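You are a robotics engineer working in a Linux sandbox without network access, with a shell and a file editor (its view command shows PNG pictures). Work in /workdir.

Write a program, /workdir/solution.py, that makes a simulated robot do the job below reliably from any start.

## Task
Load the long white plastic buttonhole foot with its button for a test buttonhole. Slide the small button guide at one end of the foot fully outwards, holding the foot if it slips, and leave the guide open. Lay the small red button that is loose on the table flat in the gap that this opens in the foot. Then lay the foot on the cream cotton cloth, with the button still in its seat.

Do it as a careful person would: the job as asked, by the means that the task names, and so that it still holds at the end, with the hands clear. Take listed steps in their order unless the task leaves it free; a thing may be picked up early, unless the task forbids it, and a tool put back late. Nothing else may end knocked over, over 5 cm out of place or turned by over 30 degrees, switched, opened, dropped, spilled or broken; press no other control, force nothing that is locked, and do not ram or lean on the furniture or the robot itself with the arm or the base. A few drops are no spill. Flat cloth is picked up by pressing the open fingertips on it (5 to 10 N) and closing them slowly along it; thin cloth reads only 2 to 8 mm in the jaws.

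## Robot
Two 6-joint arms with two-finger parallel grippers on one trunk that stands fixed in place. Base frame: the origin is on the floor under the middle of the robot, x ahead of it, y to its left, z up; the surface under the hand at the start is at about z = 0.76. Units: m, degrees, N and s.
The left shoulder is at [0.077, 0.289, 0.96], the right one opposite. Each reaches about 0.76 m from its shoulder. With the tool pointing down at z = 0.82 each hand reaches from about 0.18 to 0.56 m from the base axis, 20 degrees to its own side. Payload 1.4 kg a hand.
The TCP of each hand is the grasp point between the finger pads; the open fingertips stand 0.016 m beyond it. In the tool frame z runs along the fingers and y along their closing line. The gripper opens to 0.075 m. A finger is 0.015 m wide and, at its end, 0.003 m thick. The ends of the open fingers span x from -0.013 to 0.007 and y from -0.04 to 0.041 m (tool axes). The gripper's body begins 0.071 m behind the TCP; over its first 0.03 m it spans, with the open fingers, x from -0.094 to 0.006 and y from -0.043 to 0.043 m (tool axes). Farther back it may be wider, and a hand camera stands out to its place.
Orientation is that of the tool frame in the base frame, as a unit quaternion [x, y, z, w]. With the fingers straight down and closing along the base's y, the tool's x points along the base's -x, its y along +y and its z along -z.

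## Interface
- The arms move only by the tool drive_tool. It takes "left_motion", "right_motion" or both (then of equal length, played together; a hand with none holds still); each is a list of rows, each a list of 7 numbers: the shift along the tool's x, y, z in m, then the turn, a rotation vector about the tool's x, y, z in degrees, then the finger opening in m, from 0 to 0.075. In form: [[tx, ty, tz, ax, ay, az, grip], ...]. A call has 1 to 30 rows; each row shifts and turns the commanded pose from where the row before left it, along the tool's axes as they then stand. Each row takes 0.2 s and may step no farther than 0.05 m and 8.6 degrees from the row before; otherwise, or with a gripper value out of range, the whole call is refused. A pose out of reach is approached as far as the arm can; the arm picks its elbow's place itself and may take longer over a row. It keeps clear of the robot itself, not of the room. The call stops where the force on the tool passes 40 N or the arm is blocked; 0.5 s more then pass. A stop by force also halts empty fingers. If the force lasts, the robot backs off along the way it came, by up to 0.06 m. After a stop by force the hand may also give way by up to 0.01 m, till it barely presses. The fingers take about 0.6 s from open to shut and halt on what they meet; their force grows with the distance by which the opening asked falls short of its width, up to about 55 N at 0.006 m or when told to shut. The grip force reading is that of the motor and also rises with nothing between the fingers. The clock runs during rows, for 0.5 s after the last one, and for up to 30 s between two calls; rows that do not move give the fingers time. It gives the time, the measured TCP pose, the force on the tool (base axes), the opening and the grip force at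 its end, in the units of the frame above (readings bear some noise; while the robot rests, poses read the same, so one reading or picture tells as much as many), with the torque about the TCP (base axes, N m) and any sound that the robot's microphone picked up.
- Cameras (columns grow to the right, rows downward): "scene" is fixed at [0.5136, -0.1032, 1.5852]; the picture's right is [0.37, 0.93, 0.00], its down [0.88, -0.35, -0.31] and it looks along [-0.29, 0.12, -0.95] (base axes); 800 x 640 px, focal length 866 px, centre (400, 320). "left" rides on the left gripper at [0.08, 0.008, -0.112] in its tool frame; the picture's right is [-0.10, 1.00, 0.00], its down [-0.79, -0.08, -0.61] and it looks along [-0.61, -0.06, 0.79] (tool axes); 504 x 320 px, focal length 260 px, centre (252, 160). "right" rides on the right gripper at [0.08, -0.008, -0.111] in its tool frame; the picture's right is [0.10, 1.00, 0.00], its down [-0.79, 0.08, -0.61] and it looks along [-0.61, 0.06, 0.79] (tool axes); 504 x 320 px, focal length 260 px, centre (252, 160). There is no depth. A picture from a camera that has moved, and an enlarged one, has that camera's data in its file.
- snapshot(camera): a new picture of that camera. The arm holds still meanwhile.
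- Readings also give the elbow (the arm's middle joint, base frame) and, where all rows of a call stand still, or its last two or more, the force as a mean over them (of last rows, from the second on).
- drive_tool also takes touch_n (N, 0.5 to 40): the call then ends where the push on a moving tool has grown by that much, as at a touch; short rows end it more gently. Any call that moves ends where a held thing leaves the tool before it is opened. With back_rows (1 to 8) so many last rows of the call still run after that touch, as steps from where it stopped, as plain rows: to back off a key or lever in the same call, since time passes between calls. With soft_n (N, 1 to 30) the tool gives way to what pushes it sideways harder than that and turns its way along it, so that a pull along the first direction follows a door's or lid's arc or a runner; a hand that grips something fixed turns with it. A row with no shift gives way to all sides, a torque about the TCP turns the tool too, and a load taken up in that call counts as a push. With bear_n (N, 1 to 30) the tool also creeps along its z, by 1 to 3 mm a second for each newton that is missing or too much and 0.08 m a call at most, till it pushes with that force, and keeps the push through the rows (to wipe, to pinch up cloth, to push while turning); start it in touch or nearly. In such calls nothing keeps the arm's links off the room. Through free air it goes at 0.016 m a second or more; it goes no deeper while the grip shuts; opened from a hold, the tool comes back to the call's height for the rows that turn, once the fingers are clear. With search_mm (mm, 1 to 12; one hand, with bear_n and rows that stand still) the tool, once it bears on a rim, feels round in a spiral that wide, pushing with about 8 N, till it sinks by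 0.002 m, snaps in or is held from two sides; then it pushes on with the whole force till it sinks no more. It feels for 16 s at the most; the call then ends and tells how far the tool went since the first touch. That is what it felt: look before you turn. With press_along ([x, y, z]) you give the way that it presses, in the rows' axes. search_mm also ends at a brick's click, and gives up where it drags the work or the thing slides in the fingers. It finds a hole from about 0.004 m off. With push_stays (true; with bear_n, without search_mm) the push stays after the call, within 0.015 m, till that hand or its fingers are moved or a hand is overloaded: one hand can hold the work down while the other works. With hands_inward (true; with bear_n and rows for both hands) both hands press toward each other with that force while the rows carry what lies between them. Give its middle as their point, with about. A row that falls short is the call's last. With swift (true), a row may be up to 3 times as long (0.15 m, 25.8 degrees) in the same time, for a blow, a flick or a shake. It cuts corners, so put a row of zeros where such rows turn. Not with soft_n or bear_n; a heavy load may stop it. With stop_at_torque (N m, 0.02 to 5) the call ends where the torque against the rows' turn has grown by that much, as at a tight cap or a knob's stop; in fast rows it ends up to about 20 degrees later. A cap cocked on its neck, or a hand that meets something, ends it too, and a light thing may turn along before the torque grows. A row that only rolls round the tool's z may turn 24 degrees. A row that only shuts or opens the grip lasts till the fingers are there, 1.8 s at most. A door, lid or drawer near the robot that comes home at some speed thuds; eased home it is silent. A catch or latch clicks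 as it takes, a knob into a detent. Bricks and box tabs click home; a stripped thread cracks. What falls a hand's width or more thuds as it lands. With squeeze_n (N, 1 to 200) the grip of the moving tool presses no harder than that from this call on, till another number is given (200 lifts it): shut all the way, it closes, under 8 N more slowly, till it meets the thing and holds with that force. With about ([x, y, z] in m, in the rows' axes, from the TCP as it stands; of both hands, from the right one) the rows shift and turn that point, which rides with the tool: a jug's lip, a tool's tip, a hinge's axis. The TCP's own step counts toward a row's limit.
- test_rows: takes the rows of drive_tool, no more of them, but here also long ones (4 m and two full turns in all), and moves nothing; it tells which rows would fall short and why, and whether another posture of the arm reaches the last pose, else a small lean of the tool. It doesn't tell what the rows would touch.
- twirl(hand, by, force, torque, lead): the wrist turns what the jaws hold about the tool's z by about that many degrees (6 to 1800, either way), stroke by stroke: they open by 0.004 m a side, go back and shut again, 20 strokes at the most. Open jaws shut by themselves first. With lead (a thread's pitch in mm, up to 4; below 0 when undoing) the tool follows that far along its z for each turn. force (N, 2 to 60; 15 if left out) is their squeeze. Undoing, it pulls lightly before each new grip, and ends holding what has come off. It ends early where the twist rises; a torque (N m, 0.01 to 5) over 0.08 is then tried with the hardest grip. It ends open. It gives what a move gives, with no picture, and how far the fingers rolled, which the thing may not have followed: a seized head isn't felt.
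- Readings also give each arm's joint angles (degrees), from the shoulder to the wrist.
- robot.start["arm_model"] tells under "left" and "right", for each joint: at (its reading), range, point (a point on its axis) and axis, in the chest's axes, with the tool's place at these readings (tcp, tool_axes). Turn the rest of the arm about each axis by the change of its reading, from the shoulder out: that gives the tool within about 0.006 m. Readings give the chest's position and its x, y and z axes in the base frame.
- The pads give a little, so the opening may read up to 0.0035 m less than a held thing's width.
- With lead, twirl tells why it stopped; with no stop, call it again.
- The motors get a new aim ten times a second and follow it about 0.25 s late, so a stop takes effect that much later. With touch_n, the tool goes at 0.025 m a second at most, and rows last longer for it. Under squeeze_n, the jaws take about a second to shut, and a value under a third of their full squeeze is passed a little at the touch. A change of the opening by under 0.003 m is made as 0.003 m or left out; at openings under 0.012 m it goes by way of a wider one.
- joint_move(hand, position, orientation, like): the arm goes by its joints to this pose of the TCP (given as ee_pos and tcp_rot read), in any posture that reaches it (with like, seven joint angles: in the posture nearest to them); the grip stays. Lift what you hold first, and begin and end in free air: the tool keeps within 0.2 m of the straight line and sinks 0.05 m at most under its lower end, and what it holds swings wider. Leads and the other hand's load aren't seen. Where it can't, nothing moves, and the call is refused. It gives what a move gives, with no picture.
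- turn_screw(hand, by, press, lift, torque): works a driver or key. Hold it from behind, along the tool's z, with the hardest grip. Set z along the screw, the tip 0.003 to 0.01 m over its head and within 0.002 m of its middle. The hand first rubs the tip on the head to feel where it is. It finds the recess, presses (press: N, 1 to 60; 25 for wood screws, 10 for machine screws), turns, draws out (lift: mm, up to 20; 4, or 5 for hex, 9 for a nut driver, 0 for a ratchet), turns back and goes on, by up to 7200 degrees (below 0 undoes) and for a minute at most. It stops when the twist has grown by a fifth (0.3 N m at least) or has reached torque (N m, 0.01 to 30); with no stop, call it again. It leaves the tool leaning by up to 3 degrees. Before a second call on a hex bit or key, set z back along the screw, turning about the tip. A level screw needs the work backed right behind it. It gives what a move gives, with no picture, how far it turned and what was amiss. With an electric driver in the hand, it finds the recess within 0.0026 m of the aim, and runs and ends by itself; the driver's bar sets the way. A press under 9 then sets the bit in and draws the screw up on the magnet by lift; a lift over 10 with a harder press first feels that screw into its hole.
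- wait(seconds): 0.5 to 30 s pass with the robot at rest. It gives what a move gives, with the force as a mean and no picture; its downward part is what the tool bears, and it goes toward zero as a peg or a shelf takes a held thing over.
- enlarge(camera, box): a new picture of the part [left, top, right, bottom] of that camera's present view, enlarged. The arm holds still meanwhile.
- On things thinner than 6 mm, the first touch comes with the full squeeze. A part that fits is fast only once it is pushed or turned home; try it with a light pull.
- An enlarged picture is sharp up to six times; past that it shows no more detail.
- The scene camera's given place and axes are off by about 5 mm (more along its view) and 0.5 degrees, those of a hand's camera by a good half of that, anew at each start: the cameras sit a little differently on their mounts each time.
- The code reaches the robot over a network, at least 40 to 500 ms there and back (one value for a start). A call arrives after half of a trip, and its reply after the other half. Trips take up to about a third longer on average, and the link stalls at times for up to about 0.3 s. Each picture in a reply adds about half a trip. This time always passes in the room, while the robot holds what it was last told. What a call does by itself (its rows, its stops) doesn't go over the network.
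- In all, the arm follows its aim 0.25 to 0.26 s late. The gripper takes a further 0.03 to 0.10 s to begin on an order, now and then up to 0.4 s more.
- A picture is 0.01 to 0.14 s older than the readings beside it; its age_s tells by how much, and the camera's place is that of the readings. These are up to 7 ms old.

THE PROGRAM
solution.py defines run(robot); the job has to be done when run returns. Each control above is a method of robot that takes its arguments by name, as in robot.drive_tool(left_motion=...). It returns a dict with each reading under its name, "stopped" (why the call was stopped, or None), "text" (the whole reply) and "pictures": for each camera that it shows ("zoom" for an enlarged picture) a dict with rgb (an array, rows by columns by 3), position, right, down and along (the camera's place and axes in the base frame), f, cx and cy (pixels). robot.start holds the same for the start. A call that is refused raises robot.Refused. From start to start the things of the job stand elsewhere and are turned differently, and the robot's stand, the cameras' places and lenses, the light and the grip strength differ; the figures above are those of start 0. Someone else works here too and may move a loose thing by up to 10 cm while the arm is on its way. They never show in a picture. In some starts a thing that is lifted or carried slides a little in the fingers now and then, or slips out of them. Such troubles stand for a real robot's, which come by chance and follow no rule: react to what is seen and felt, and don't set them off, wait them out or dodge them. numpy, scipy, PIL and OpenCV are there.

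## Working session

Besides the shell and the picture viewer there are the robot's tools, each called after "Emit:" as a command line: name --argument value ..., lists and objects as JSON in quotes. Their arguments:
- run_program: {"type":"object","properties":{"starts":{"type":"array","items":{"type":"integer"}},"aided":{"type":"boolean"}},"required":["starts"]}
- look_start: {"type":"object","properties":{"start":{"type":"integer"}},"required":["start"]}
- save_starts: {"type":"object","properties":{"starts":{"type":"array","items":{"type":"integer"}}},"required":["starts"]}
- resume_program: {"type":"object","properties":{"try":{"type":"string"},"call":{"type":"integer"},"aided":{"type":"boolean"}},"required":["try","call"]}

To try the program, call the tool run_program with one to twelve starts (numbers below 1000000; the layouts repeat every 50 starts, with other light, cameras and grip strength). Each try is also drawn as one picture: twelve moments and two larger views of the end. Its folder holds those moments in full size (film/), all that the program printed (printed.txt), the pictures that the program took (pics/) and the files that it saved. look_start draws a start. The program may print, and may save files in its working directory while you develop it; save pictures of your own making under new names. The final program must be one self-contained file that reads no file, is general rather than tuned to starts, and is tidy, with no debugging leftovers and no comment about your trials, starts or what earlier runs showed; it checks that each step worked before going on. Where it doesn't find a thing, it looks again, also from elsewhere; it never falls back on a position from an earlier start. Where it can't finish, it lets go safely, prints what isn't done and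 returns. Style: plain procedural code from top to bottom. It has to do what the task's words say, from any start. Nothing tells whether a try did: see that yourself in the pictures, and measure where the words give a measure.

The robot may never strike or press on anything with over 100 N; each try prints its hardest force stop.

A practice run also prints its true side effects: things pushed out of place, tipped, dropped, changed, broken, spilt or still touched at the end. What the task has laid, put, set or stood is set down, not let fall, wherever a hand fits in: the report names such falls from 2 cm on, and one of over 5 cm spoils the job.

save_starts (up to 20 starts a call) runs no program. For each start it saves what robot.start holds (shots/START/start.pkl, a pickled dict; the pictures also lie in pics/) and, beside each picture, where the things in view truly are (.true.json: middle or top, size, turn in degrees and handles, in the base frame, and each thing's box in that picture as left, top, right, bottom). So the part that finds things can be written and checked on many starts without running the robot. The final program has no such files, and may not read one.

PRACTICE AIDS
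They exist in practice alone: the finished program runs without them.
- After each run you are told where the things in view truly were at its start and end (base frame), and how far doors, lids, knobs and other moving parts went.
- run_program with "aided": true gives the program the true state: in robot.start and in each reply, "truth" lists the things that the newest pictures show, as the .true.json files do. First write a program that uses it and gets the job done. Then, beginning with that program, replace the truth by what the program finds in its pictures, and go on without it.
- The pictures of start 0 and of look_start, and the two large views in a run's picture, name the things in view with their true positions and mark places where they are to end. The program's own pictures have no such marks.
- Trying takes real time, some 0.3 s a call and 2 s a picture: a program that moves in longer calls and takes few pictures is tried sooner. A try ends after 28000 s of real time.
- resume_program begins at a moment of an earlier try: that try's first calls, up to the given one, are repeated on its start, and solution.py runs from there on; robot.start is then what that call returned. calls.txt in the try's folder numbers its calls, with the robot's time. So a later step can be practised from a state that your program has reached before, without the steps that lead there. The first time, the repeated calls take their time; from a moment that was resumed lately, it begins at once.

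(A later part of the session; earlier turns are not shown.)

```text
truly, at the end (base frame, m): button guide plate middle [0.564, 0.076, 0.764], slid to 0.0277 (shut 0.012, open 0.028); small button middle [0.561, 0.073, 0.765], turned -63.0 degrees; button seat top [0.56, 0.072, 0.764], turned -48.0 degrees; white buttonhole foot middle [0.51, 0.029, 0.765], turned -48.0 degrees; cotton sample piece middle [0.519, 0.031, 0.76], its own corners [[0.441, 0.096, 0.761], [0.447, -0.032, 0.76], [0.594, -0.03, 0.761], [0.588, 0.097, 0.76]], 100% lying open; lint brush middle [0.449, 0.308, 0.763], turned -78.0 degrees; thimble middle [0.53, 0.315, 0.771], turned -90.0 degrees; cloth offcut middle [0.489, 0.217, 0.761], its own corners [[0.448, 0.243, 0.76], [0.48, 0.18, 0.76], [0.529, 0.192, 0.76], [0.497, 0.255, 0.76]], 100% lying open; start and stop key middle [0.587, -0.275, 0.946], slid to -0.0 (shut 0.0, open 0.003); reverse key middle [0.587, -0.275, 0.972], slid to -0.0 (shut 0.0, open 0.003); spare bobbin middle [0.525, -0.225, 0.766], turned -52.0 degrees; creased cotton piece middle [0.528, 0.581, 0.773], its own corners [[0.423, 0.713, 0.774], [0.417, 0.47, 0.783], [0.617, 0.456, 0.774], [0.627, 0.699, 0.773]], 100% lying open; zigzag presser foot middle [0.514, -0.165, 0.763], turned -90.0 degrees; pressing board middle [0.525, 0.585, 0.766], turned -90.0 degrees; bobbin cover middle [0.623, -0.301, 0.847], turned -90.0 degrees; thread bobbin middle [0.624, -0.301, 0.84], turned -44.0 degrees
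truly, parts that move: button guide plate slides from 12 (shut) to 28 (open) mm: 12 at the start, 12 to 28 on the way, 27.7 at the end; buttonhole foot carriage slides from 0 (shut) to 34 (open) mm: -0 at the start, -0.1 to 0.1 on the way, -0 at the end; start and stop key slides from 0 (shut) to 3 (open) mm: -0 at the start, -0 to -0 on the way, -0 at the end; reverse key slides from 0 (shut) to 3 (open) mm: -0 at the start, -0 to -0 on the way, -0 at the end; accessory tray slides from 0 (shut) to 100 (open) mm: 0 at the start, 0 to 0 on the way, 0 at the end
Setback: the foot is no longer where it was
Done.

start 516: the program ran to its end; ended at 230 s after 165 calls; force stops 0; side effects: none; picture: runs/028_start516/film.png
truly, at the start (base frame, m): button guide plate middle [0.308, -0.119, 0.763], slid to 0.012 (shut 0.012, open 0.028); small button middle [0.364, 0.029, 0.761], turned -144.0 degrees; button seat top [0.312, -0.129, 0.763], turned -154.0 degrees; white buttonhole foot middle [0.285, -0.069, 0.764], turned -154.0 degrees; cotton sample piece middle [0.47, -0.068, 0.76], its own corners [[0.391, -0.003, 0.761], [0.397, -0.131, 0.76], [0.544, -0.13, 0.761], [0.538, -0.003, 0.76]], 100% lying open; buttonhole foot carriage middle [0.272, -0.047, 0.762], slid to -0.0 (shut 0.0, open 0.034); small button middle [0.41, -0.172, 0.761], turned -27.0 degrees; cloth offcut middle [0.439, 0.118, 0.761], its own corners [[0.398, 0.143, 0.76], [0.43, 0.08, 0.76], [0.479, 0.092, 0.76], [0.447, 0.155, 0.76]], 100% lying open; reverse key middle [0.537, -0.375, 0.972], slid to -0.0 (shut 0.0, open 0.003); zigzag presser foot middle [0.464, -0.265, 0.763], turned -90.0 degrees; lint brush middle [0.399, 0.208, 0.763], turned -78.0 degrees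; spare bobbin middle [0.475, -0.325, 0.766], turned -52.0 degrees; large button middle [0.515, -0.165, 0.761], turned -77.0 degrees; tailors chalk middle [0.519, 0.072, 0.763], turned -64.0 degrees; bobbin cover latch middle [0.569, -0.371, 0.847], slid to -0.0 (shut 0.0, open 0.003); thimble middle [0.48, 0.215, 0.771], turned -90.0 degrees
truly, at the end (base frame, m): button guide plate middle [0.418, -0.102, 0.764], slid to 0.028 (shut 0.012, open 0.028); small button middle [0.421, -0.1, 0.765], turned -153.0 degrees; button seat top [0.422, -0.097, 0.764], turned 132.0 degrees; white buttonhole foot middle [0.471, -0.055, 0.765], turned 132.0 degrees; cotton sample piece middle [0.468, -0.066, 0.76], its own corners [[0.391, 0.0, 0.761], [0.393, -0.127, 0.76], [0.54, -0.13, 0.761], [0.538, -0.003, 0.76]], 100% lying open; spare bobbin middle [0.475, -0.325, 0.766], turned -52.0 degrees; lint brush middle [0.399, 0.208, 0.763], turned -78.0 degrees; creased cotton piece middle [0.478, 0.481, 0.773], its own corners [[0.373, 0.613, 0.774], [0.367, 0.37, 0.783], [0.567, 0.356, 0.774], [0.577, 0.599, 0.773]], 100% lying open; pressing board middle [0.475, 0.485, 0.766], turned -90.0 degrees; zigzag presser foot middle [0.464, -0.265, 0.763], turned -90.0 degrees; small button middle [0.41, -0.172, 0.761], turned -27.0 degrees; bobbin cover latch middle [0.569, -0.371, 0.847], slid to -0.0 (shut 0.0, open 0.003); thimble middle [0.48, 0.215, 0.771], turned -90.0 degrees; bobbin cover middle [0.573, -0.401, 0.847], turned -90.0 degrees; thread bobbin middle [0.574, -0.401, 0.84], turned -44.0 degrees; accessory tray middle [0.571, -0.346, 0.812], slid to 0.0 (shut 0.0, open 0.1)
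truly, parts that move: button guide plate slides from 12 (shut) to 28 (open) mm: 12 at the start, 12 to 28 on the way, 28 at the end; buttonhole foot carriage slides from 0 (shut) to 34 (open) mm: -0 at the start, -0.1 to 0.1 on the way, -0 at the end; reverse key slides from 0 (shut) to 3 (open) mm: -0 at the start, -0 to -0 on the way, -0 at the end; bobbin cover latch slides from 0 (shut) to 3 (open) mm: -0 at the start, -0 to -0 on the way, -0 at the end; accessory tray slides from 0 (shut) to 100 (open) mm: 0 at the start, 0 to 0 on the way, 0 at the end
Done.

start 520: the program ran to its end; ended at 257 s after 182 calls; force stops 0; side effects: none; picture: runs/028_start520/film.png
truly, at the start (base frame, m): button guide plate middle [0.296, -0.075, 0.763], slid to 0.012 (shut 0.012, open 0.028); small button middle [0.276, 0.059, 0.761], turned -31.0 degrees; button seat top [0.291, -0.084, 0.763], turned 156.0 degrees; white buttonhole foot middle [0.32, -0.025, 0.764], turned 156.0 degrees; cotton sample piece middle [0.47, -0.018, 0.76], its own corners [[0.391, 0.047, 0.761], [0.397, -0.081, 0.76], [0.544, -0.08, 0.761], [0.538, 0.047, 0.76]], 100% lying open; zigzag presser foot middle [0.464, -0.215, 0.763], turned -90.0 degrees; spare bobbin middle [0.475, -0.275, 0.766], turned -52.0 degrees; small button middle [0.41, -0.122, 0.761], turned -27.0 degrees; accessory tray middle [0.571, -0.296, 0.812], slid to 0.0 (shut 0.0, open 0.1); buttonhole foot carriage middle [0.329, -0.001, 0.762], slid to -0.0 (shut 0.0, open 0.034); cloth offcut middle [0.439, 0.168, 0.761], its own corners [[0.398, 0.193, 0.76], [0.43, 0.13, 0.76], [0.479, 0.142, 0.76], [0.447, 0.205, 0.76]], 100% lying open; large button middle [0.515, -0.115, 0.761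], turned -77.0 degrees; lint brush middle [0.399, 0.258, 0.763], turned -78.0 degrees; presser foot lever middle [0.575, -0.427, 0.939], turned to 0.8 degrees (shut 0.0, open 55.0); tailors chalk middle [0.519, 0.122, 0.763], turned -64.0 degrees; thimble middle [0.48, 0.265, 0.771], turned -90.0 degrees
truly, at the end (base frame, m): button guide plate middle [0.428, -0.053, 0.764], slid to 0.0278 (shut 0.012, open 0.028); small button middle [0.428, -0.052, 0.765], turned -131.0 degrees; button seat top [0.431, -0.05, 0.764], turned 128.0 degrees; white buttonhole foot middle [0.484, -0.01, 0.765], turned 128.0 degrees; cotton sample piece middle [0.469, -0.018, 0.76], its own corners [[0.391, 0.047, 0.761], [0.397, -0.081, 0.76], [0.544, -0.08, 0.761], [0.538, 0.047, 0.76]], 100% lying open; lint brush middle [0.399, 0.258, 0.763], turned -78.0 degrees; spare bobbin middle [0.475, -0.275, 0.766], turned -52.0 degrees; thimble middle [0.48, 0.265, 0.771], turned -90.0 degrees; zigzag presser foot middle [0.464, -0.215, 0.763], turned -90.0 degrees; pressing board middle [0.475, 0.535, 0.766], turned -90.0 degrees; bobbin cover middle [0.573, -0.351, 0.847], turned -90.0 degrees; cloth offcut middle [0.439, 0.168, 0.761], its own corners [[0.398, 0.193, 0.76], [0.43, 0.13, 0.76], [0.479, 0.142, 0.76], [0.447, 0.205, 0.76]], 100% lying open; sewing machine middle [0.592, -0.42, 0.937], turned -90.0 degrees; accessory tray middle [0.571, -0.296, 0.812], slid to 0.0 (shut 0.0, open 0.1); small button middle [0.41, -0.122, 0.761], turned -27.0 degrees; tailors chalk middle [0.519, 0.122, 0.763], turned -64.0 degrees
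truly, parts that move: button guide plate slides from 12 (shut) to 28 (open) mm: 12 at the start, 12 to 28 on the way, 27.8 at the end; accessory tray slides from 0 (shut) to 100 (open) mm: 0 at the start, 0 to 0 on the way, 0 at the end; buttonhole foot carriage slides from 0 (shut) to 34 (open) mm: -0 at the start, -0.1 to 0.1 on the way, -0 at the end; presser foot lever turns from 0 (shut) to 55 (open) degrees: 0.8 at the start, 0.8 to 0.8 on the way, 0.8 at the end
Done.

start 523: the program ran to its end; ended at 180 s after 124 calls; force stops 0; side effects: none; picture: runs/028_start523/film.png
truly, at the start (base frame, m): button guide plate middle [0.297, 0.051, 0.763], slid to 0.012 (shut 0.012, open 0.028); small button middle [0.382, 0.183, 0.761], turned -100.0 degrees; button seat top [0.288, 0.045, 0.763], turned 129.0 degrees; white buttonhole foot middle [0.34, 0.085, 0.764], turned 129.0 degrees; cotton sample piece middle [0.52, 0.032, 0.76], its own corners [[0.441, 0.097, 0.761], [0.447, -0.031, 0.76], [0.594, -0.03, 0.761], [0.588, 0.097, 0.76]], 100% lying open; buttonhole foot carriage middle [0.359, 0.102, 0.762], slid to -0.0 (shut 0.0, open 0.034); cloth offcut middle [0.489, 0.217, 0.761], its own corners [[0.448, 0.243, 0.76], [0.48, 0.18, 0.76], [0.529, 0.192, 0.76], [0.497, 0.255, 0.76]], 100% lying open; lint brush middle [0.449, 0.308, 0.763], turned -78.0 degrees; small button middle [0.46, -0.072, 0.761], turned -27.0 degrees; thimble middle [0.53, 0.315, 0.771], turned -90.0 degrees; tailors chalk middle [0.569, 0.172, 0.763], turned -64.0 degrees; zigzag presser foot middle [0.514, -0.165, 0.763], turned -90.0 degrees; large button middle [0.565, -0.065, 0.761], turned -77.0 degrees; spare bobbin middle [0.525,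 -0.225, 0.766], turned -52.0 degrees; small button middle [0.641, 0.215, 0.765], turned -11.0 degrees; large button middle [0.644, 0.251, 0.765], turned -55.0 degrees
truly, at the end (base frame, m): button guide plate middle [0.561, 0.07, 0.764], slid to 0.028 (shut 0.012, open 0.028); small button middle [0.557, 0.067, 0.765], turned 143.0 degrees; button seat top [0.557, 0.065, 0.764], turned -48.0 degrees; white buttonhole foot middle [0.507, 0.023, 0.765], turned -48.0 degrees; cotton sample piece middle [0.52, 0.032, 0.76], its own corners [[0.441, 0.096, 0.761], [0.447, -0.031, 0.76], [0.594, -0.03, 0.761], [0.588, 0.098, 0.76]], 100% lying open; lint brush middle [0.449, 0.308, 0.763], turned -78.0 degrees; thimble middle [0.53, 0.315, 0.771], turned -90.0 degrees; cloth offcut middle [0.489, 0.217, 0.761], its own corners [[0.448, 0.243, 0.76], [0.48, 0.18, 0.76], [0.529, 0.192, 0.76], [0.497, 0.255, 0.76]], 100% lying open; spare bobbin middle [0.525, -0.225, 0.766], turned -52.0 degrees; creased cotton piece middle [0.528, 0.581, 0.773], its own corners [[0.423, 0.713, 0.774], [0.417, 0.47, 0.783], [0.617, 0.456, 0.774], [0.627, 0.699, 0.773]], 100% lying open; pressing board middle [0.525, 0.585, 0.766], turned -90.0 degrees; sewing machine middle [0.642, -0.37, 0.937], turned -90.0 degrees; zigzag presser foot middle [0.514, -0.165, 0.763], turned -90.0 degrees; accessory tray middle [0.621, -0.246, 0.812], slid to 0.0 (shut 0.0, open 0.1); tailors chalk middle [0.569, 0.172, 0.763], turned -64.0 degrees; small button middle [0.46, -0.072, 0.761], turned -27.0 degrees
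truly, parts that move: button guide plate slides from 12 (shut) to 28 (open) mm: 12 at the start, 12 to 28 on the way, 28 at the end; buttonhole foot carriage slides from 0 (shut) to 34 (open) mm: -0 at the start, -0.1 to 0.1 on the way, -0 at the end; accessory tray slides from 0 (shut) to 100 (open) mm: 0 at the start, 0 to 0 on the way, 0 at the end
Done.

start 528: the program ran to its end; ended at 217 s after 140 calls; force stops 0; side effects: none; picture: runs/028_start528/film.png
truly, at the start (base frame, m): button guide plate middle [0.28, 0.087, 0.763], slid to 0.012 (shut 0.012, open 0.028); small button middle [0.374, 0.088, 0.761], turned 105.0 degrees; button seat top [0.274, 0.095, 0.763], turned 40.0 degrees; white buttonhole foot middle [0.315, 0.044, 0.764], turned 40.0 degrees; cotton sample piece middle [0.47, 0.032, 0.76], its own corners [[0.391, 0.097, 0.761], [0.397, -0.031, 0.76], [0.544, -0.03, 0.761], [0.538, 0.097, 0.76]], 100% lying open; buttonhole foot carriage middle [0.333, 0.026, 0.762], slid to -0.0 (shut 0.0, open 0.034); lint brush middle [0.399, 0.308, 0.763], turned -78.0 degrees; small button middle [0.41, -0.072, 0.761], turned -27.0 degrees; cloth offcut middle [0.439, 0.218, 0.761], its own corners [[0.398, 0.243, 0.76], [0.43, 0.18, 0.76], [0.479, 0.192, 0.76], [0.447, 0.255, 0.76]], 100% lying open; thimble middle [0.48, 0.315, 0.771], turned -90.0 degrees; tailors chalk middle [0.519, 0.172, 0.763], turned -64.0 degrees; zigzag presser foot middle [0.464, -0.165, 0.763], turned -90.0 degrees; large button middle [0.515, -0.065, 0.761], turned -77.0 degrees; spare bobbin middle [0.475, -0.225, 0.766], turned -52.0 degrees; small button middle [0.591, 0.215, 0.765], turned -11.0 degrees; large button middle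 [0.594, 0.251, 0.765], turned -55.0 degrees
truly, at the end (base frame, m): button guide plate middle [0.43, 0.066, 0.764], slid to 0.028 (shut 0.012, open 0.028); small button middle [0.434, 0.064, 0.765], turned 96.0 degrees; button seat top [0.434, 0.063, 0.764], turned 46.0 degrees; white buttonhole foot middle [0.48, 0.016, 0.765], turned 46.0 degrees; cotton sample piece middle [0.471, 0.034, 0.76], its own corners [[0.395, 0.101, 0.761], [0.397, -0.026, 0.76], [0.543, -0.03, 0.761], [0.542, 0.097, 0.76]], 100% lying open; lint brush middle [0.399, 0.308, 0.763], turned -78.0 degrees; thimble middle [0.48, 0.315, 0.771], turned -90.0 degrees; start and stop key middle [0.537, -0.275, 0.946], slid to -0.0 (shut 0.0, open 0.003); cloth offcut middle [0.439, 0.218, 0.761], its own corners [[0.398, 0.243, 0.76], [0.43, 0.18, 0.76], [0.479, 0.192, 0.76], [0.447, 0.255, 0.76]], 100% lying open; spare bobbin middle [0.475, -0.225, 0.766], turned -52.0 degrees; sewing machine middle [0.592, -0.37, 0.937], turned -90.0 degrees; creased cotton piece middle [0.478, 0.581, 0.773], its own corners [[0.373, 0.713, 0.774], [0.367, 0.47, 0.783], [0.567, 0.456, 0.774], [0.577, 0.699, 0.773]], 100% lying open; pressing board middle [0.475, 0.585, 0.766], turned -90.0 degrees; zigzag presser foot middle [0.464, -0.165, 0.763], turned -90.0 degrees; accessory tray middle [0.571, -0.246, 0.812], slid to 0.0 (shut 0.0, open 0.1); tailors chalk middle [0.519, 0.172, 0.763], turned -64.0 degrees
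truly, parts that move: button guide plate slides from 12 (shut) to 28 (open) mm: 12 at the start, 12 to 28 on the way, 28 at the end; buttonhole foot carriage slides from 0 (shut) to 34 (open) mm: -0 at the start, -0.1 to 0.1 on the way, -0 at the end; reverse key slides from 0 (shut) to 3 (open) mm: -0 at the start, -0 to -0 on the way, -0 at the end; start and stop key slides from 0 (shut) to 3 (open) mm: -0 at the start, -0 to -0 on the way, -0 at the end; accessory tray slides from 0 (shut) to 100 (open) mm: 0 at the start, 0 to 0 on the way, 0 at the end
Done.

start 530: the program ran to its end; ended at 345 s after 219 calls; force stops 0; side effects: none; picture: runs/028_start530/film.png
truly, at the start (base frame, m): button guide plate middle [0.337, 0.0, 0.763], slid to 0.012 (shut 0.012, open 0.028); small button middle [0.35, 0.114, 0.761], turned 61.0 degrees; button seat top [0.329, -0.007, 0.763], turned 135.0 degrees; white buttonhole foot middle [0.377, 0.038, 0.764], turned 135.0 degrees; cotton sample piece middle [0.52, 0.032, 0.76], its own corners [[0.441, 0.097, 0.761], [0.447, -0.031, 0.76], [0.594, -0.03, 0.761], [0.588, 0.097, 0.76]], 100% lying open; buttonhole foot carriage middle [0.393, 0.057, 0.762], slid to -0.0 (shut 0.0, open 0.034); small button middle [0.46, -0.072, 0.761], turned -27.0 degrees; cloth offcut middle [0.489, 0.217, 0.761], its own corners [[0.448, 0.243, 0.76], [0.48, 0.18, 0.76], [0.529, 0.192, 0.76], [0.497, 0.255, 0.76]], 100% lying open; lint brush middle [0.449, 0.308, 0.763], turned -78.0 degrees; zigzag presser foot middle [0.514, -0.165, 0.763], turned -90.0 degrees; spare bobbin middle [0.525, -0.225, 0.766], turned -52.0 degrees; tailors chalk middle [0.569, 0.172, 0.763], turned -64.0 degrees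; thimble middle [0.53, 0.315, 0.771], turned -90.0 degrees; large button middle [0.565, -0.065, 0.761], turned -77.0 degrees; bobbin cover latch middle [0.619, -0.271, 0.847], slid to -0.0 (shut 0.0, open 0.003); accessory tray middle [0.621, -0.246, 0.812], slid to 0.0 (shut 0.0, open 0.1)
truly, at the end (base frame, m): button guide plate middle [0.481, -0.004, 0.764], slid to 0.028 (shut 0.012, open 0.028); small button middle [0.487, 0.002, 0.765], turned -39.0 degrees; button seat top [0.485, 0.0, 0.764], turned 127.0 degrees; white buttonhole foot middle [0.538, 0.038, 0.765], turned 127.0 degrees; cotton sample piece middle [0.521, 0.032, 0.76], its own corners [[0.442, 0.096, 0.761], [0.448, -0.031, 0.76], [0.595, -0.03, 0.761], [0.589, 0.097, 0.76]], 100% lying open; lint brush middle [0.449, 0.308, 0.763], turned -78.0 degrees; thimble middle [0.53, 0.315, 0.771], turned -90.0 degrees; cloth offcut middle [0.489, 0.217, 0.761], its own corners [[0.448, 0.243, 0.76], [0.48, 0.18, 0.76], [0.529, 0.192, 0.76], [0.497, 0.255, 0.76]], 100% lying open; spare bobbin middle [0.525, -0.225, 0.766], turned -52.0 degrees; zigzag presser foot middle [0.514, -0.165, 0.763], turned -90.0 degrees; creased cotton piece middle [0.528, 0.581, 0.773], its own corners [[0.423, 0.713, 0.774], [0.417, 0.47, 0.783], [0.617, 0.456, 0.774], [0.627, 0.699, 0.773]], 100% lying open; sewing machine middle [0.642, -0.37, 0.937], turned -90.0 degrees; pressing board middle [0.525, 0.585, 0.766], turned -90.0 degrees; accessory tray middle [0.621, -0.246, 0.812], slid to 0.0 (shut 0.0, open 0.1); small button middle [0.46, -0.072, 0.761], turned -27.0 degrees; tailors chalk middle [0.569, 0.172, 0.763], turned -64.0 degrees
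truly, parts that move: button guide plate slides from 12 (shut) to 28 (open) mm: 12 at the start, 12 to 28 on the way, 28 at the end; buttonhole foot carriage slides from 0 (shut) to 34 (open) mm: -0 at the start, -0 to 0.1 on the way, 0 at the end; bobbin cover latch slides from 0 (shut) to 3 (open) mm: -0 at the start, -0 to -0 on the way, -0 at the end; accessory tray slides from 0 (shut) to 100 (open) mm: 0 at the start, 0 to 0 on the way, 0 at the end; speed slider slides from -15 (shut) to 15 (open) mm: -0 at the start, -0 to -0 on the way, -0 at the end; presser foot lever turns from 0 (shut) to 55 (open) degrees: 0.8 at the start, 0.8 to 0.8 on the way, 0.8 at the end
Setback: the left arm stopped: stopped in row 11 (left hand): the held thing left the tool; the commanded pose is now the measured one
Done.

start 534: the program ran to its end; ended at 347 s after 187 calls; force stops 0; side effects: none; picture: runs/028_start534/film.png
truly, at the start (base frame, m): button guide plate middle [0.466, 0.014, 0.763], slid to 0.012 (shut 0.012, open 0.028); small button middle [0.493, 0.165, 0.761], turned -48.0 degrees; button seat top [0.466, 0.004, 0.763], turned 180.0 degrees; white buttonhole foot middle [0.468, 0.069, 0.764], turned 180.0 degrees; cotton sample piece middle [0.57, 0.032, 0.76], its own corners [[0.491, 0.097, 0.761], [0.497, -0.031, 0.76], [0.644, -0.03, 0.761], [0.638, 0.097, 0.76]], 100% lying open; buttonhole foot carriage middle [0.466, 0.095, 0.762], slid to -0.0 (shut 0.0, open 0.034); lint brush middle [0.499, 0.308, 0.763], turned -78.0 degrees; cloth offcut middle [0.539, 0.217, 0.761], its own corners [[0.498, 0.243, 0.76], [0.53, 0.18, 0.76], [0.579, 0.192, 0.76], [0.547, 0.255, 0.76]], 100% lying open; small button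 middle [0.51, -0.072, 0.761], turned -27.0 degrees; thimble middle [0.58, 0.315, 0.771], turned -90.0 degrees; tailors chalk middle [0.619, 0.172, 0.763], turned -64.0 degrees; zigzag presser foot middle [0.564, -0.165, 0.763], turned -90.0 degrees; spare bobbin middle [0.575, -0.225, 0.766], turned -52.0 degrees; large button middle [0.615, -0.065, 0.761], turned -77.0 degrees; start and stop key middle [0.637, -0.275, 0.946], slid to -0.0 (shut 0.0, open 0.003); small button middle [0.691, 0.215, 0.765], turned -11.0 degrees
truly, at the end (base frame, m): button guide plate middle [0.616, -0.004, 0.764], slid to 0.028 (shut 0.012, open 0.028); small button middle [0.613, -0.002, 0.765], turned -132.0 degrees; button seat top [0.611, -0.001, 0.764], turned -130.0 degrees; white buttonhole foot middle [0.562, 0.042, 0.765], turned -130.0 degrees; cotton sample piece middle [0.57, 0.032, 0.76], its own corners [[0.491, 0.097, 0.761], [0.497, -0.031, 0.76], [0.644, -0.03, 0.761], [0.638, 0.097, 0.76]], 100% lying open; lint brush middle [0.499, 0.308, 0.763], turned -78.0 degrees; cloth offcut middle [0.539, 0.217, 0.761], its own corners [[0.498, 0.243, 0.76], [0.53, 0.18, 0.76], [0.579, 0.192, 0.76], [0.547, 0.255, 0.76]], 100% lying open; start and stop key middle [0.637, -0.275, 0.946], slid to -0.0 (shut 0.0, open 0.003); spare bobbin middle [0.575, -0.225, 0.766], turned -52.0 degrees; zigzag presser foot middle [0.564, -0.165, 0.763], turned -90.0 degrees; bobbin cover middle [0.673, -0.301, 0.847], turned -90.0 degrees; thread bobbin middle [0.674, -0.301, 0.84], turned -44.0 degrees; bobbin cover latch middle [0.669, -0.271, 0.847], slid to -0.0 (shut 0.0, open 0.003); bobbin cover spring middle [0.673, -0.282, 0.847], slid to 0.0002 (shut 0.0, open 0.003); sewing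 machine middle [0.692, -0.37, 0.937], turned -90.0 degrees; small button middle [0.51, -0.072, 0.761], turned -27.0 degrees
truly, parts that move: button guide plate slides from 12 (shut) to 28 (open) mm: 12 at the start, 12 to 28 on the way, 28 at the end; buttonhole foot carriage slides from 0 (shut) to 34 (open) mm: -0 at the start, -0 to -0 on the way, -0 at the end; start and stop key slides from 0 (shut) to 3 (open) mm: -0 at the start, -0 to -0 on the way, -0 at the end; bobbin cover latch slides from 0 (shut) to 3 (open) mm: -0 at the start, -0 to -0 on the way, -0 at the end; accessory tray slides from 0 (shut) to 100 (open) mm: 0 at the start, 0 to 0 on the way, 0 at the end; bobbin cover spring slides from 0 (shut) to 3 (open) mm: 0.2 at the start, 0.2 to 0.2 on the way, 0.2 at the end
Done.

start 536: the program ran to its end; ended at 200 s after 126 calls; force stops 0; side effects: none; picture: runs/028_start536/film.png
truly, at the start (base frame, m): button guide plate middle [0.44, 0.075, 0.763], slid to 0.012 (shut 0.012, open 0.028); small button middle [0.392, 0.175, 0.761], turned 55.0 degrees; button seat top [0.45, 0.075, 0.763], turned -82.0 degrees; white buttonhole foot middle [0.385, 0.068, 0.764], turned -82.0 degrees; cotton sample piece middle [0.57, 0.032, 0.76], its own corners [[0.491, 0.097, 0.761], [0.497, -0.031, 0.76], [0.644, -0.03, 0.761], [0.638, 0.097, 0.76]], 100% lying open; buttonhole foot carriage middle [0.36, 0.063, 0.762], slid to -0.0 (shut 0.0, open 0.034); small button middle [0.51, -0.072, 0.761], turned -27.0 degrees; lint brush middle [0.499, 0.308, 0.763], turned -78.0 degrees; cloth offcut middle [0.539, 0.217, 0.761], its own corners [[0.498, 0.243, 0.76], [0.53, 0.18, 0.76], [0.579, 0.192, 0.76], [0.547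, 0.255, 0.76]], 100% lying open; right table drawer middle [0.396, -0.18, 0.654], slid to 0.0 (shut 0.0, open 0.3); thimble middle [0.58, 0.315, 0.771], turned -90.0 degrees; zigzag presser foot middle [0.564, -0.165, 0.763], turned -90.0 degrees; large button middle [0.615, -0.065, 0.761], turned -77.0 degrees; tailors chalk middle [0.619, 0.172, 0.763], turned -64.0 degrees; spare bobbin middle [0.575, -0.225, 0.766], turned -52.0 degrees; left table drawer middle [0.396, 0.43, 0.654], slid to 0.0 (shut 0.0, open 0.3)
truly, at the end (base frame, m): button guide plate middle [0.619, 0.002, 0.764], slid to 0.028 (shut 0.012, open 0.028); small button middle [0.616, 0.001, 0.765], turned 41.0 degrees; button seat top [0.614, 0.005, 0.764], turned -127.0 degrees; white buttonhole foot middle [0.563, 0.046, 0.765], turned -127.0 degrees; cotton sample piece middle [0.568, 0.034, 0.76], its own corners [[0.491, 0.099, 0.761], [0.495, -0.029, 0.76], [0.642, -0.029, 0.761], [0.637, 0.099, 0.76]], 100% lying open; lint brush middle [0.499, 0.308, 0.763], turned -78.0 degrees; left table drawer middle [0.396, 0.43, 0.654], slid to 0.0 (shut 0.0, open 0.3); thimble middle [0.58, 0.315, 0.771], turned -90.0 degrees; cloth offcut middle [0.539, 0.217, 0.761], its own corners [[0.498, 0.243, 0.76], [0.53, 0.18, 0.76], [0.579, 0.192, 0.76], [0.547, 0.255, 0.76]], 100% lying open; thread tension dial middle [0.634, -0.337, 1.008], turned to 0.0 degrees (shut -50.0, open 50.0); right table drawer middle [0.396, -0.18, 0.654], slid to 0.0 (shut 0.0, open 0.3); stitch length dial middle [0.631, -0.496, 0.928], turned to 45.0 degrees (shut -90.0, open 90.0); start and stop key middle [0.637, -0.275, 0.946], slid to -0.0 (shut 0.0, open 0.003); reverse key middle [0.637, -0.275, 0.972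], slid to -0.0 (shut 0.0, open 0.003); spare bobbin middle [0.575, -0.225, 0.766], turned -52.0 degrees; speed slider middle [0.633, -0.496, 0.867], slid to -0.0 (shut -0.015, open 0.015)
truly, parts that move: button guide plate slides from 12 (shut) to 28 (open) mm: 12 at the start, 12 to 28 on the way, 28 at the end; buttonhole foot carriage slides from 0 (shut) to 34 (open) mm: -0 at the start, -0 to 0.1 on the way, -0 at the end; right table drawer slides from 0 (shut) to 300 (open) mm: 0 at the start, 0 to 0 on the way, 0 at the end; left table drawer slides from 0 (shut) to 300 (open) mm: 0 at the start, 0 to 0 on the way, 0 at the end; thread tension dial turns from -50 (shut) to 50 (open) degrees: 0 at the start, 0 to 0 on the way, 0 at the end; start and stop key slides from 0 (shut) to 3 (open) mm: -0 at the start, -0 to -0 on the way, -0 at the end; stitch length dial turns from -90 (shut) to 90 (open) degrees: 45 at the start, 45 to 45 on the way, 45 at the end; reverse key slides from 0 (shut) to 3 (open) mm: -0 at the start, -0 to -0 on the way, -0 at the end
Done.

start 557: the program ran to its end; ended at 204 s after 152 calls; force stops 0; side effects: none; picture: runs/028_start557/film.png
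truly, at the start (base frame, m): button guide plate middle [0.402, -0.075, 0.763], slid to 0.012 (shut 0.012, open 0.028); small button middle [0.478, 0.045, 0.761], turned 86.0 degrees; button seat top [0.405, -0.085, 0.763], turned -162.0 degrees; white buttonhole foot middle [0.386, -0.023, 0.764], turned -162.0 degrees; cotton sample piece middle [0.57, -0.068, 0.76], its own corners [[0.491, -0.003, 0.761], [0.497, -0.131, 0.76], [0.644, -0.13, 0.761], [0.638, -0.003, 0.76]], 100% lying open; buttonhole foot carriage middle [0.376, 0.001, 0.762], slid to -0.0 (shut 0.0, open 0.034); small button middle [0.51, -0.172, 0.761], turned -27.0 degrees; lint brush middle [0.499, 0.208, 0.763], turned -78.0 degrees; cloth offcut middle [0.539, 0.117, 0.761], its own corners [[0.498, 0.143, 0.76], [0.53, 0.08, 0.76], [0.579, 0.092, 0.76], [0.547, 0.155, 0.76]], 100% lying open; zigzag presser foot middle [0.564, -0.265, 0.763], turned -90.0 degrees; large button middle [0.615, -0.165, 0.761], turned -77.0 degrees; spare bobbin middle [0.575, -0.325, 0.766], turned -52.0 degrees; thimble middle [0.58, 0.215, 0.771], turned -90.0 degrees; tailors chalk middle [0.619, 0.072, 0.763], turned -64.0 degrees
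truly, at the end (base frame, m): button guide plate middle [0.524, -0.104, 0.764], slid to 0.028 (shut 0.012, open 0.028); small button middle [0.527, -0.101, 0.765], turned -103.0 degrees; button seat top [0.528, -0.099, 0.764], turned 131.0 degrees; white buttonhole foot middle [0.579, -0.058, 0.765], turned 131.0 degrees; cotton sample piece middle [0.569, -0.068, 0.76], its own corners [[0.491, -0.003, 0.761], [0.497, -0.131, 0.76], [0.644, -0.13, 0.761], [0.638, -0.003, 0.76]], 100% lying open; lint brush middle [0.499, 0.208, 0.763], turned -78.0 degrees; spare bobbin middle [0.575, -0.325, 0.766], turned -52.0 degrees; zigzag presser foot middle [0.564, -0.265, 0.763], turned -90.0 degrees; small button middle [0.51, -0.172, 0.761], turned -27.0 degrees; pressing board middle [0.575, 0.485, 0.766], turned -90.0 degrees; bobbin cover latch middle [0.669, -0.371, 0.847], slid to -0.0 (shut 0.0, open 0.003); bobbin cover middle [0.673, -0.401, 0.847], turned -90.0 degrees; cloth offcut middle [0.539, 0.117, 0.761], its own corners [[0.498, 0.143, 0.76], [0.53, 0.08, 0.76], [0.579, 0.092, 0.76], [0.547, 0.155, 0.76]], 100% lying open; accessory tray middle [0.671, -0.346, 0.812], slid to 0.0 (shut 0.0, open 0.1); large button middle [0.615, -0.165, 0.761], turned -77.0 degrees; sewing machine middle [0.692, -0.47, 0.937], turned -90.0 degrees
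truly, parts that move: button guide plate slides from 12 (shut) to 28 (open) mm: 12 at the start, 12 to 28 on the way, 28 at the end; buttonhole foot carriage slides from 0 (shut) to 34 (open) mm: -0 at the start, -0 to 0.1 on the way, -0 at the end; bobbin cover latch slides from 0 (shut) to 3 (open) mm: -0 at the start, -0 to -0 on the way, -0 at the end; presser foot lever turns from 0 (shut) to 55 (open) degrees: 0.8 at the start, 0.8 to 0.8 on the way, 0.8 at the end; accessory tray slides from 0 (shut) to 100 (open) mm: 0 at the start, 0 to 0 on the way, 0 at the end
Done.
```

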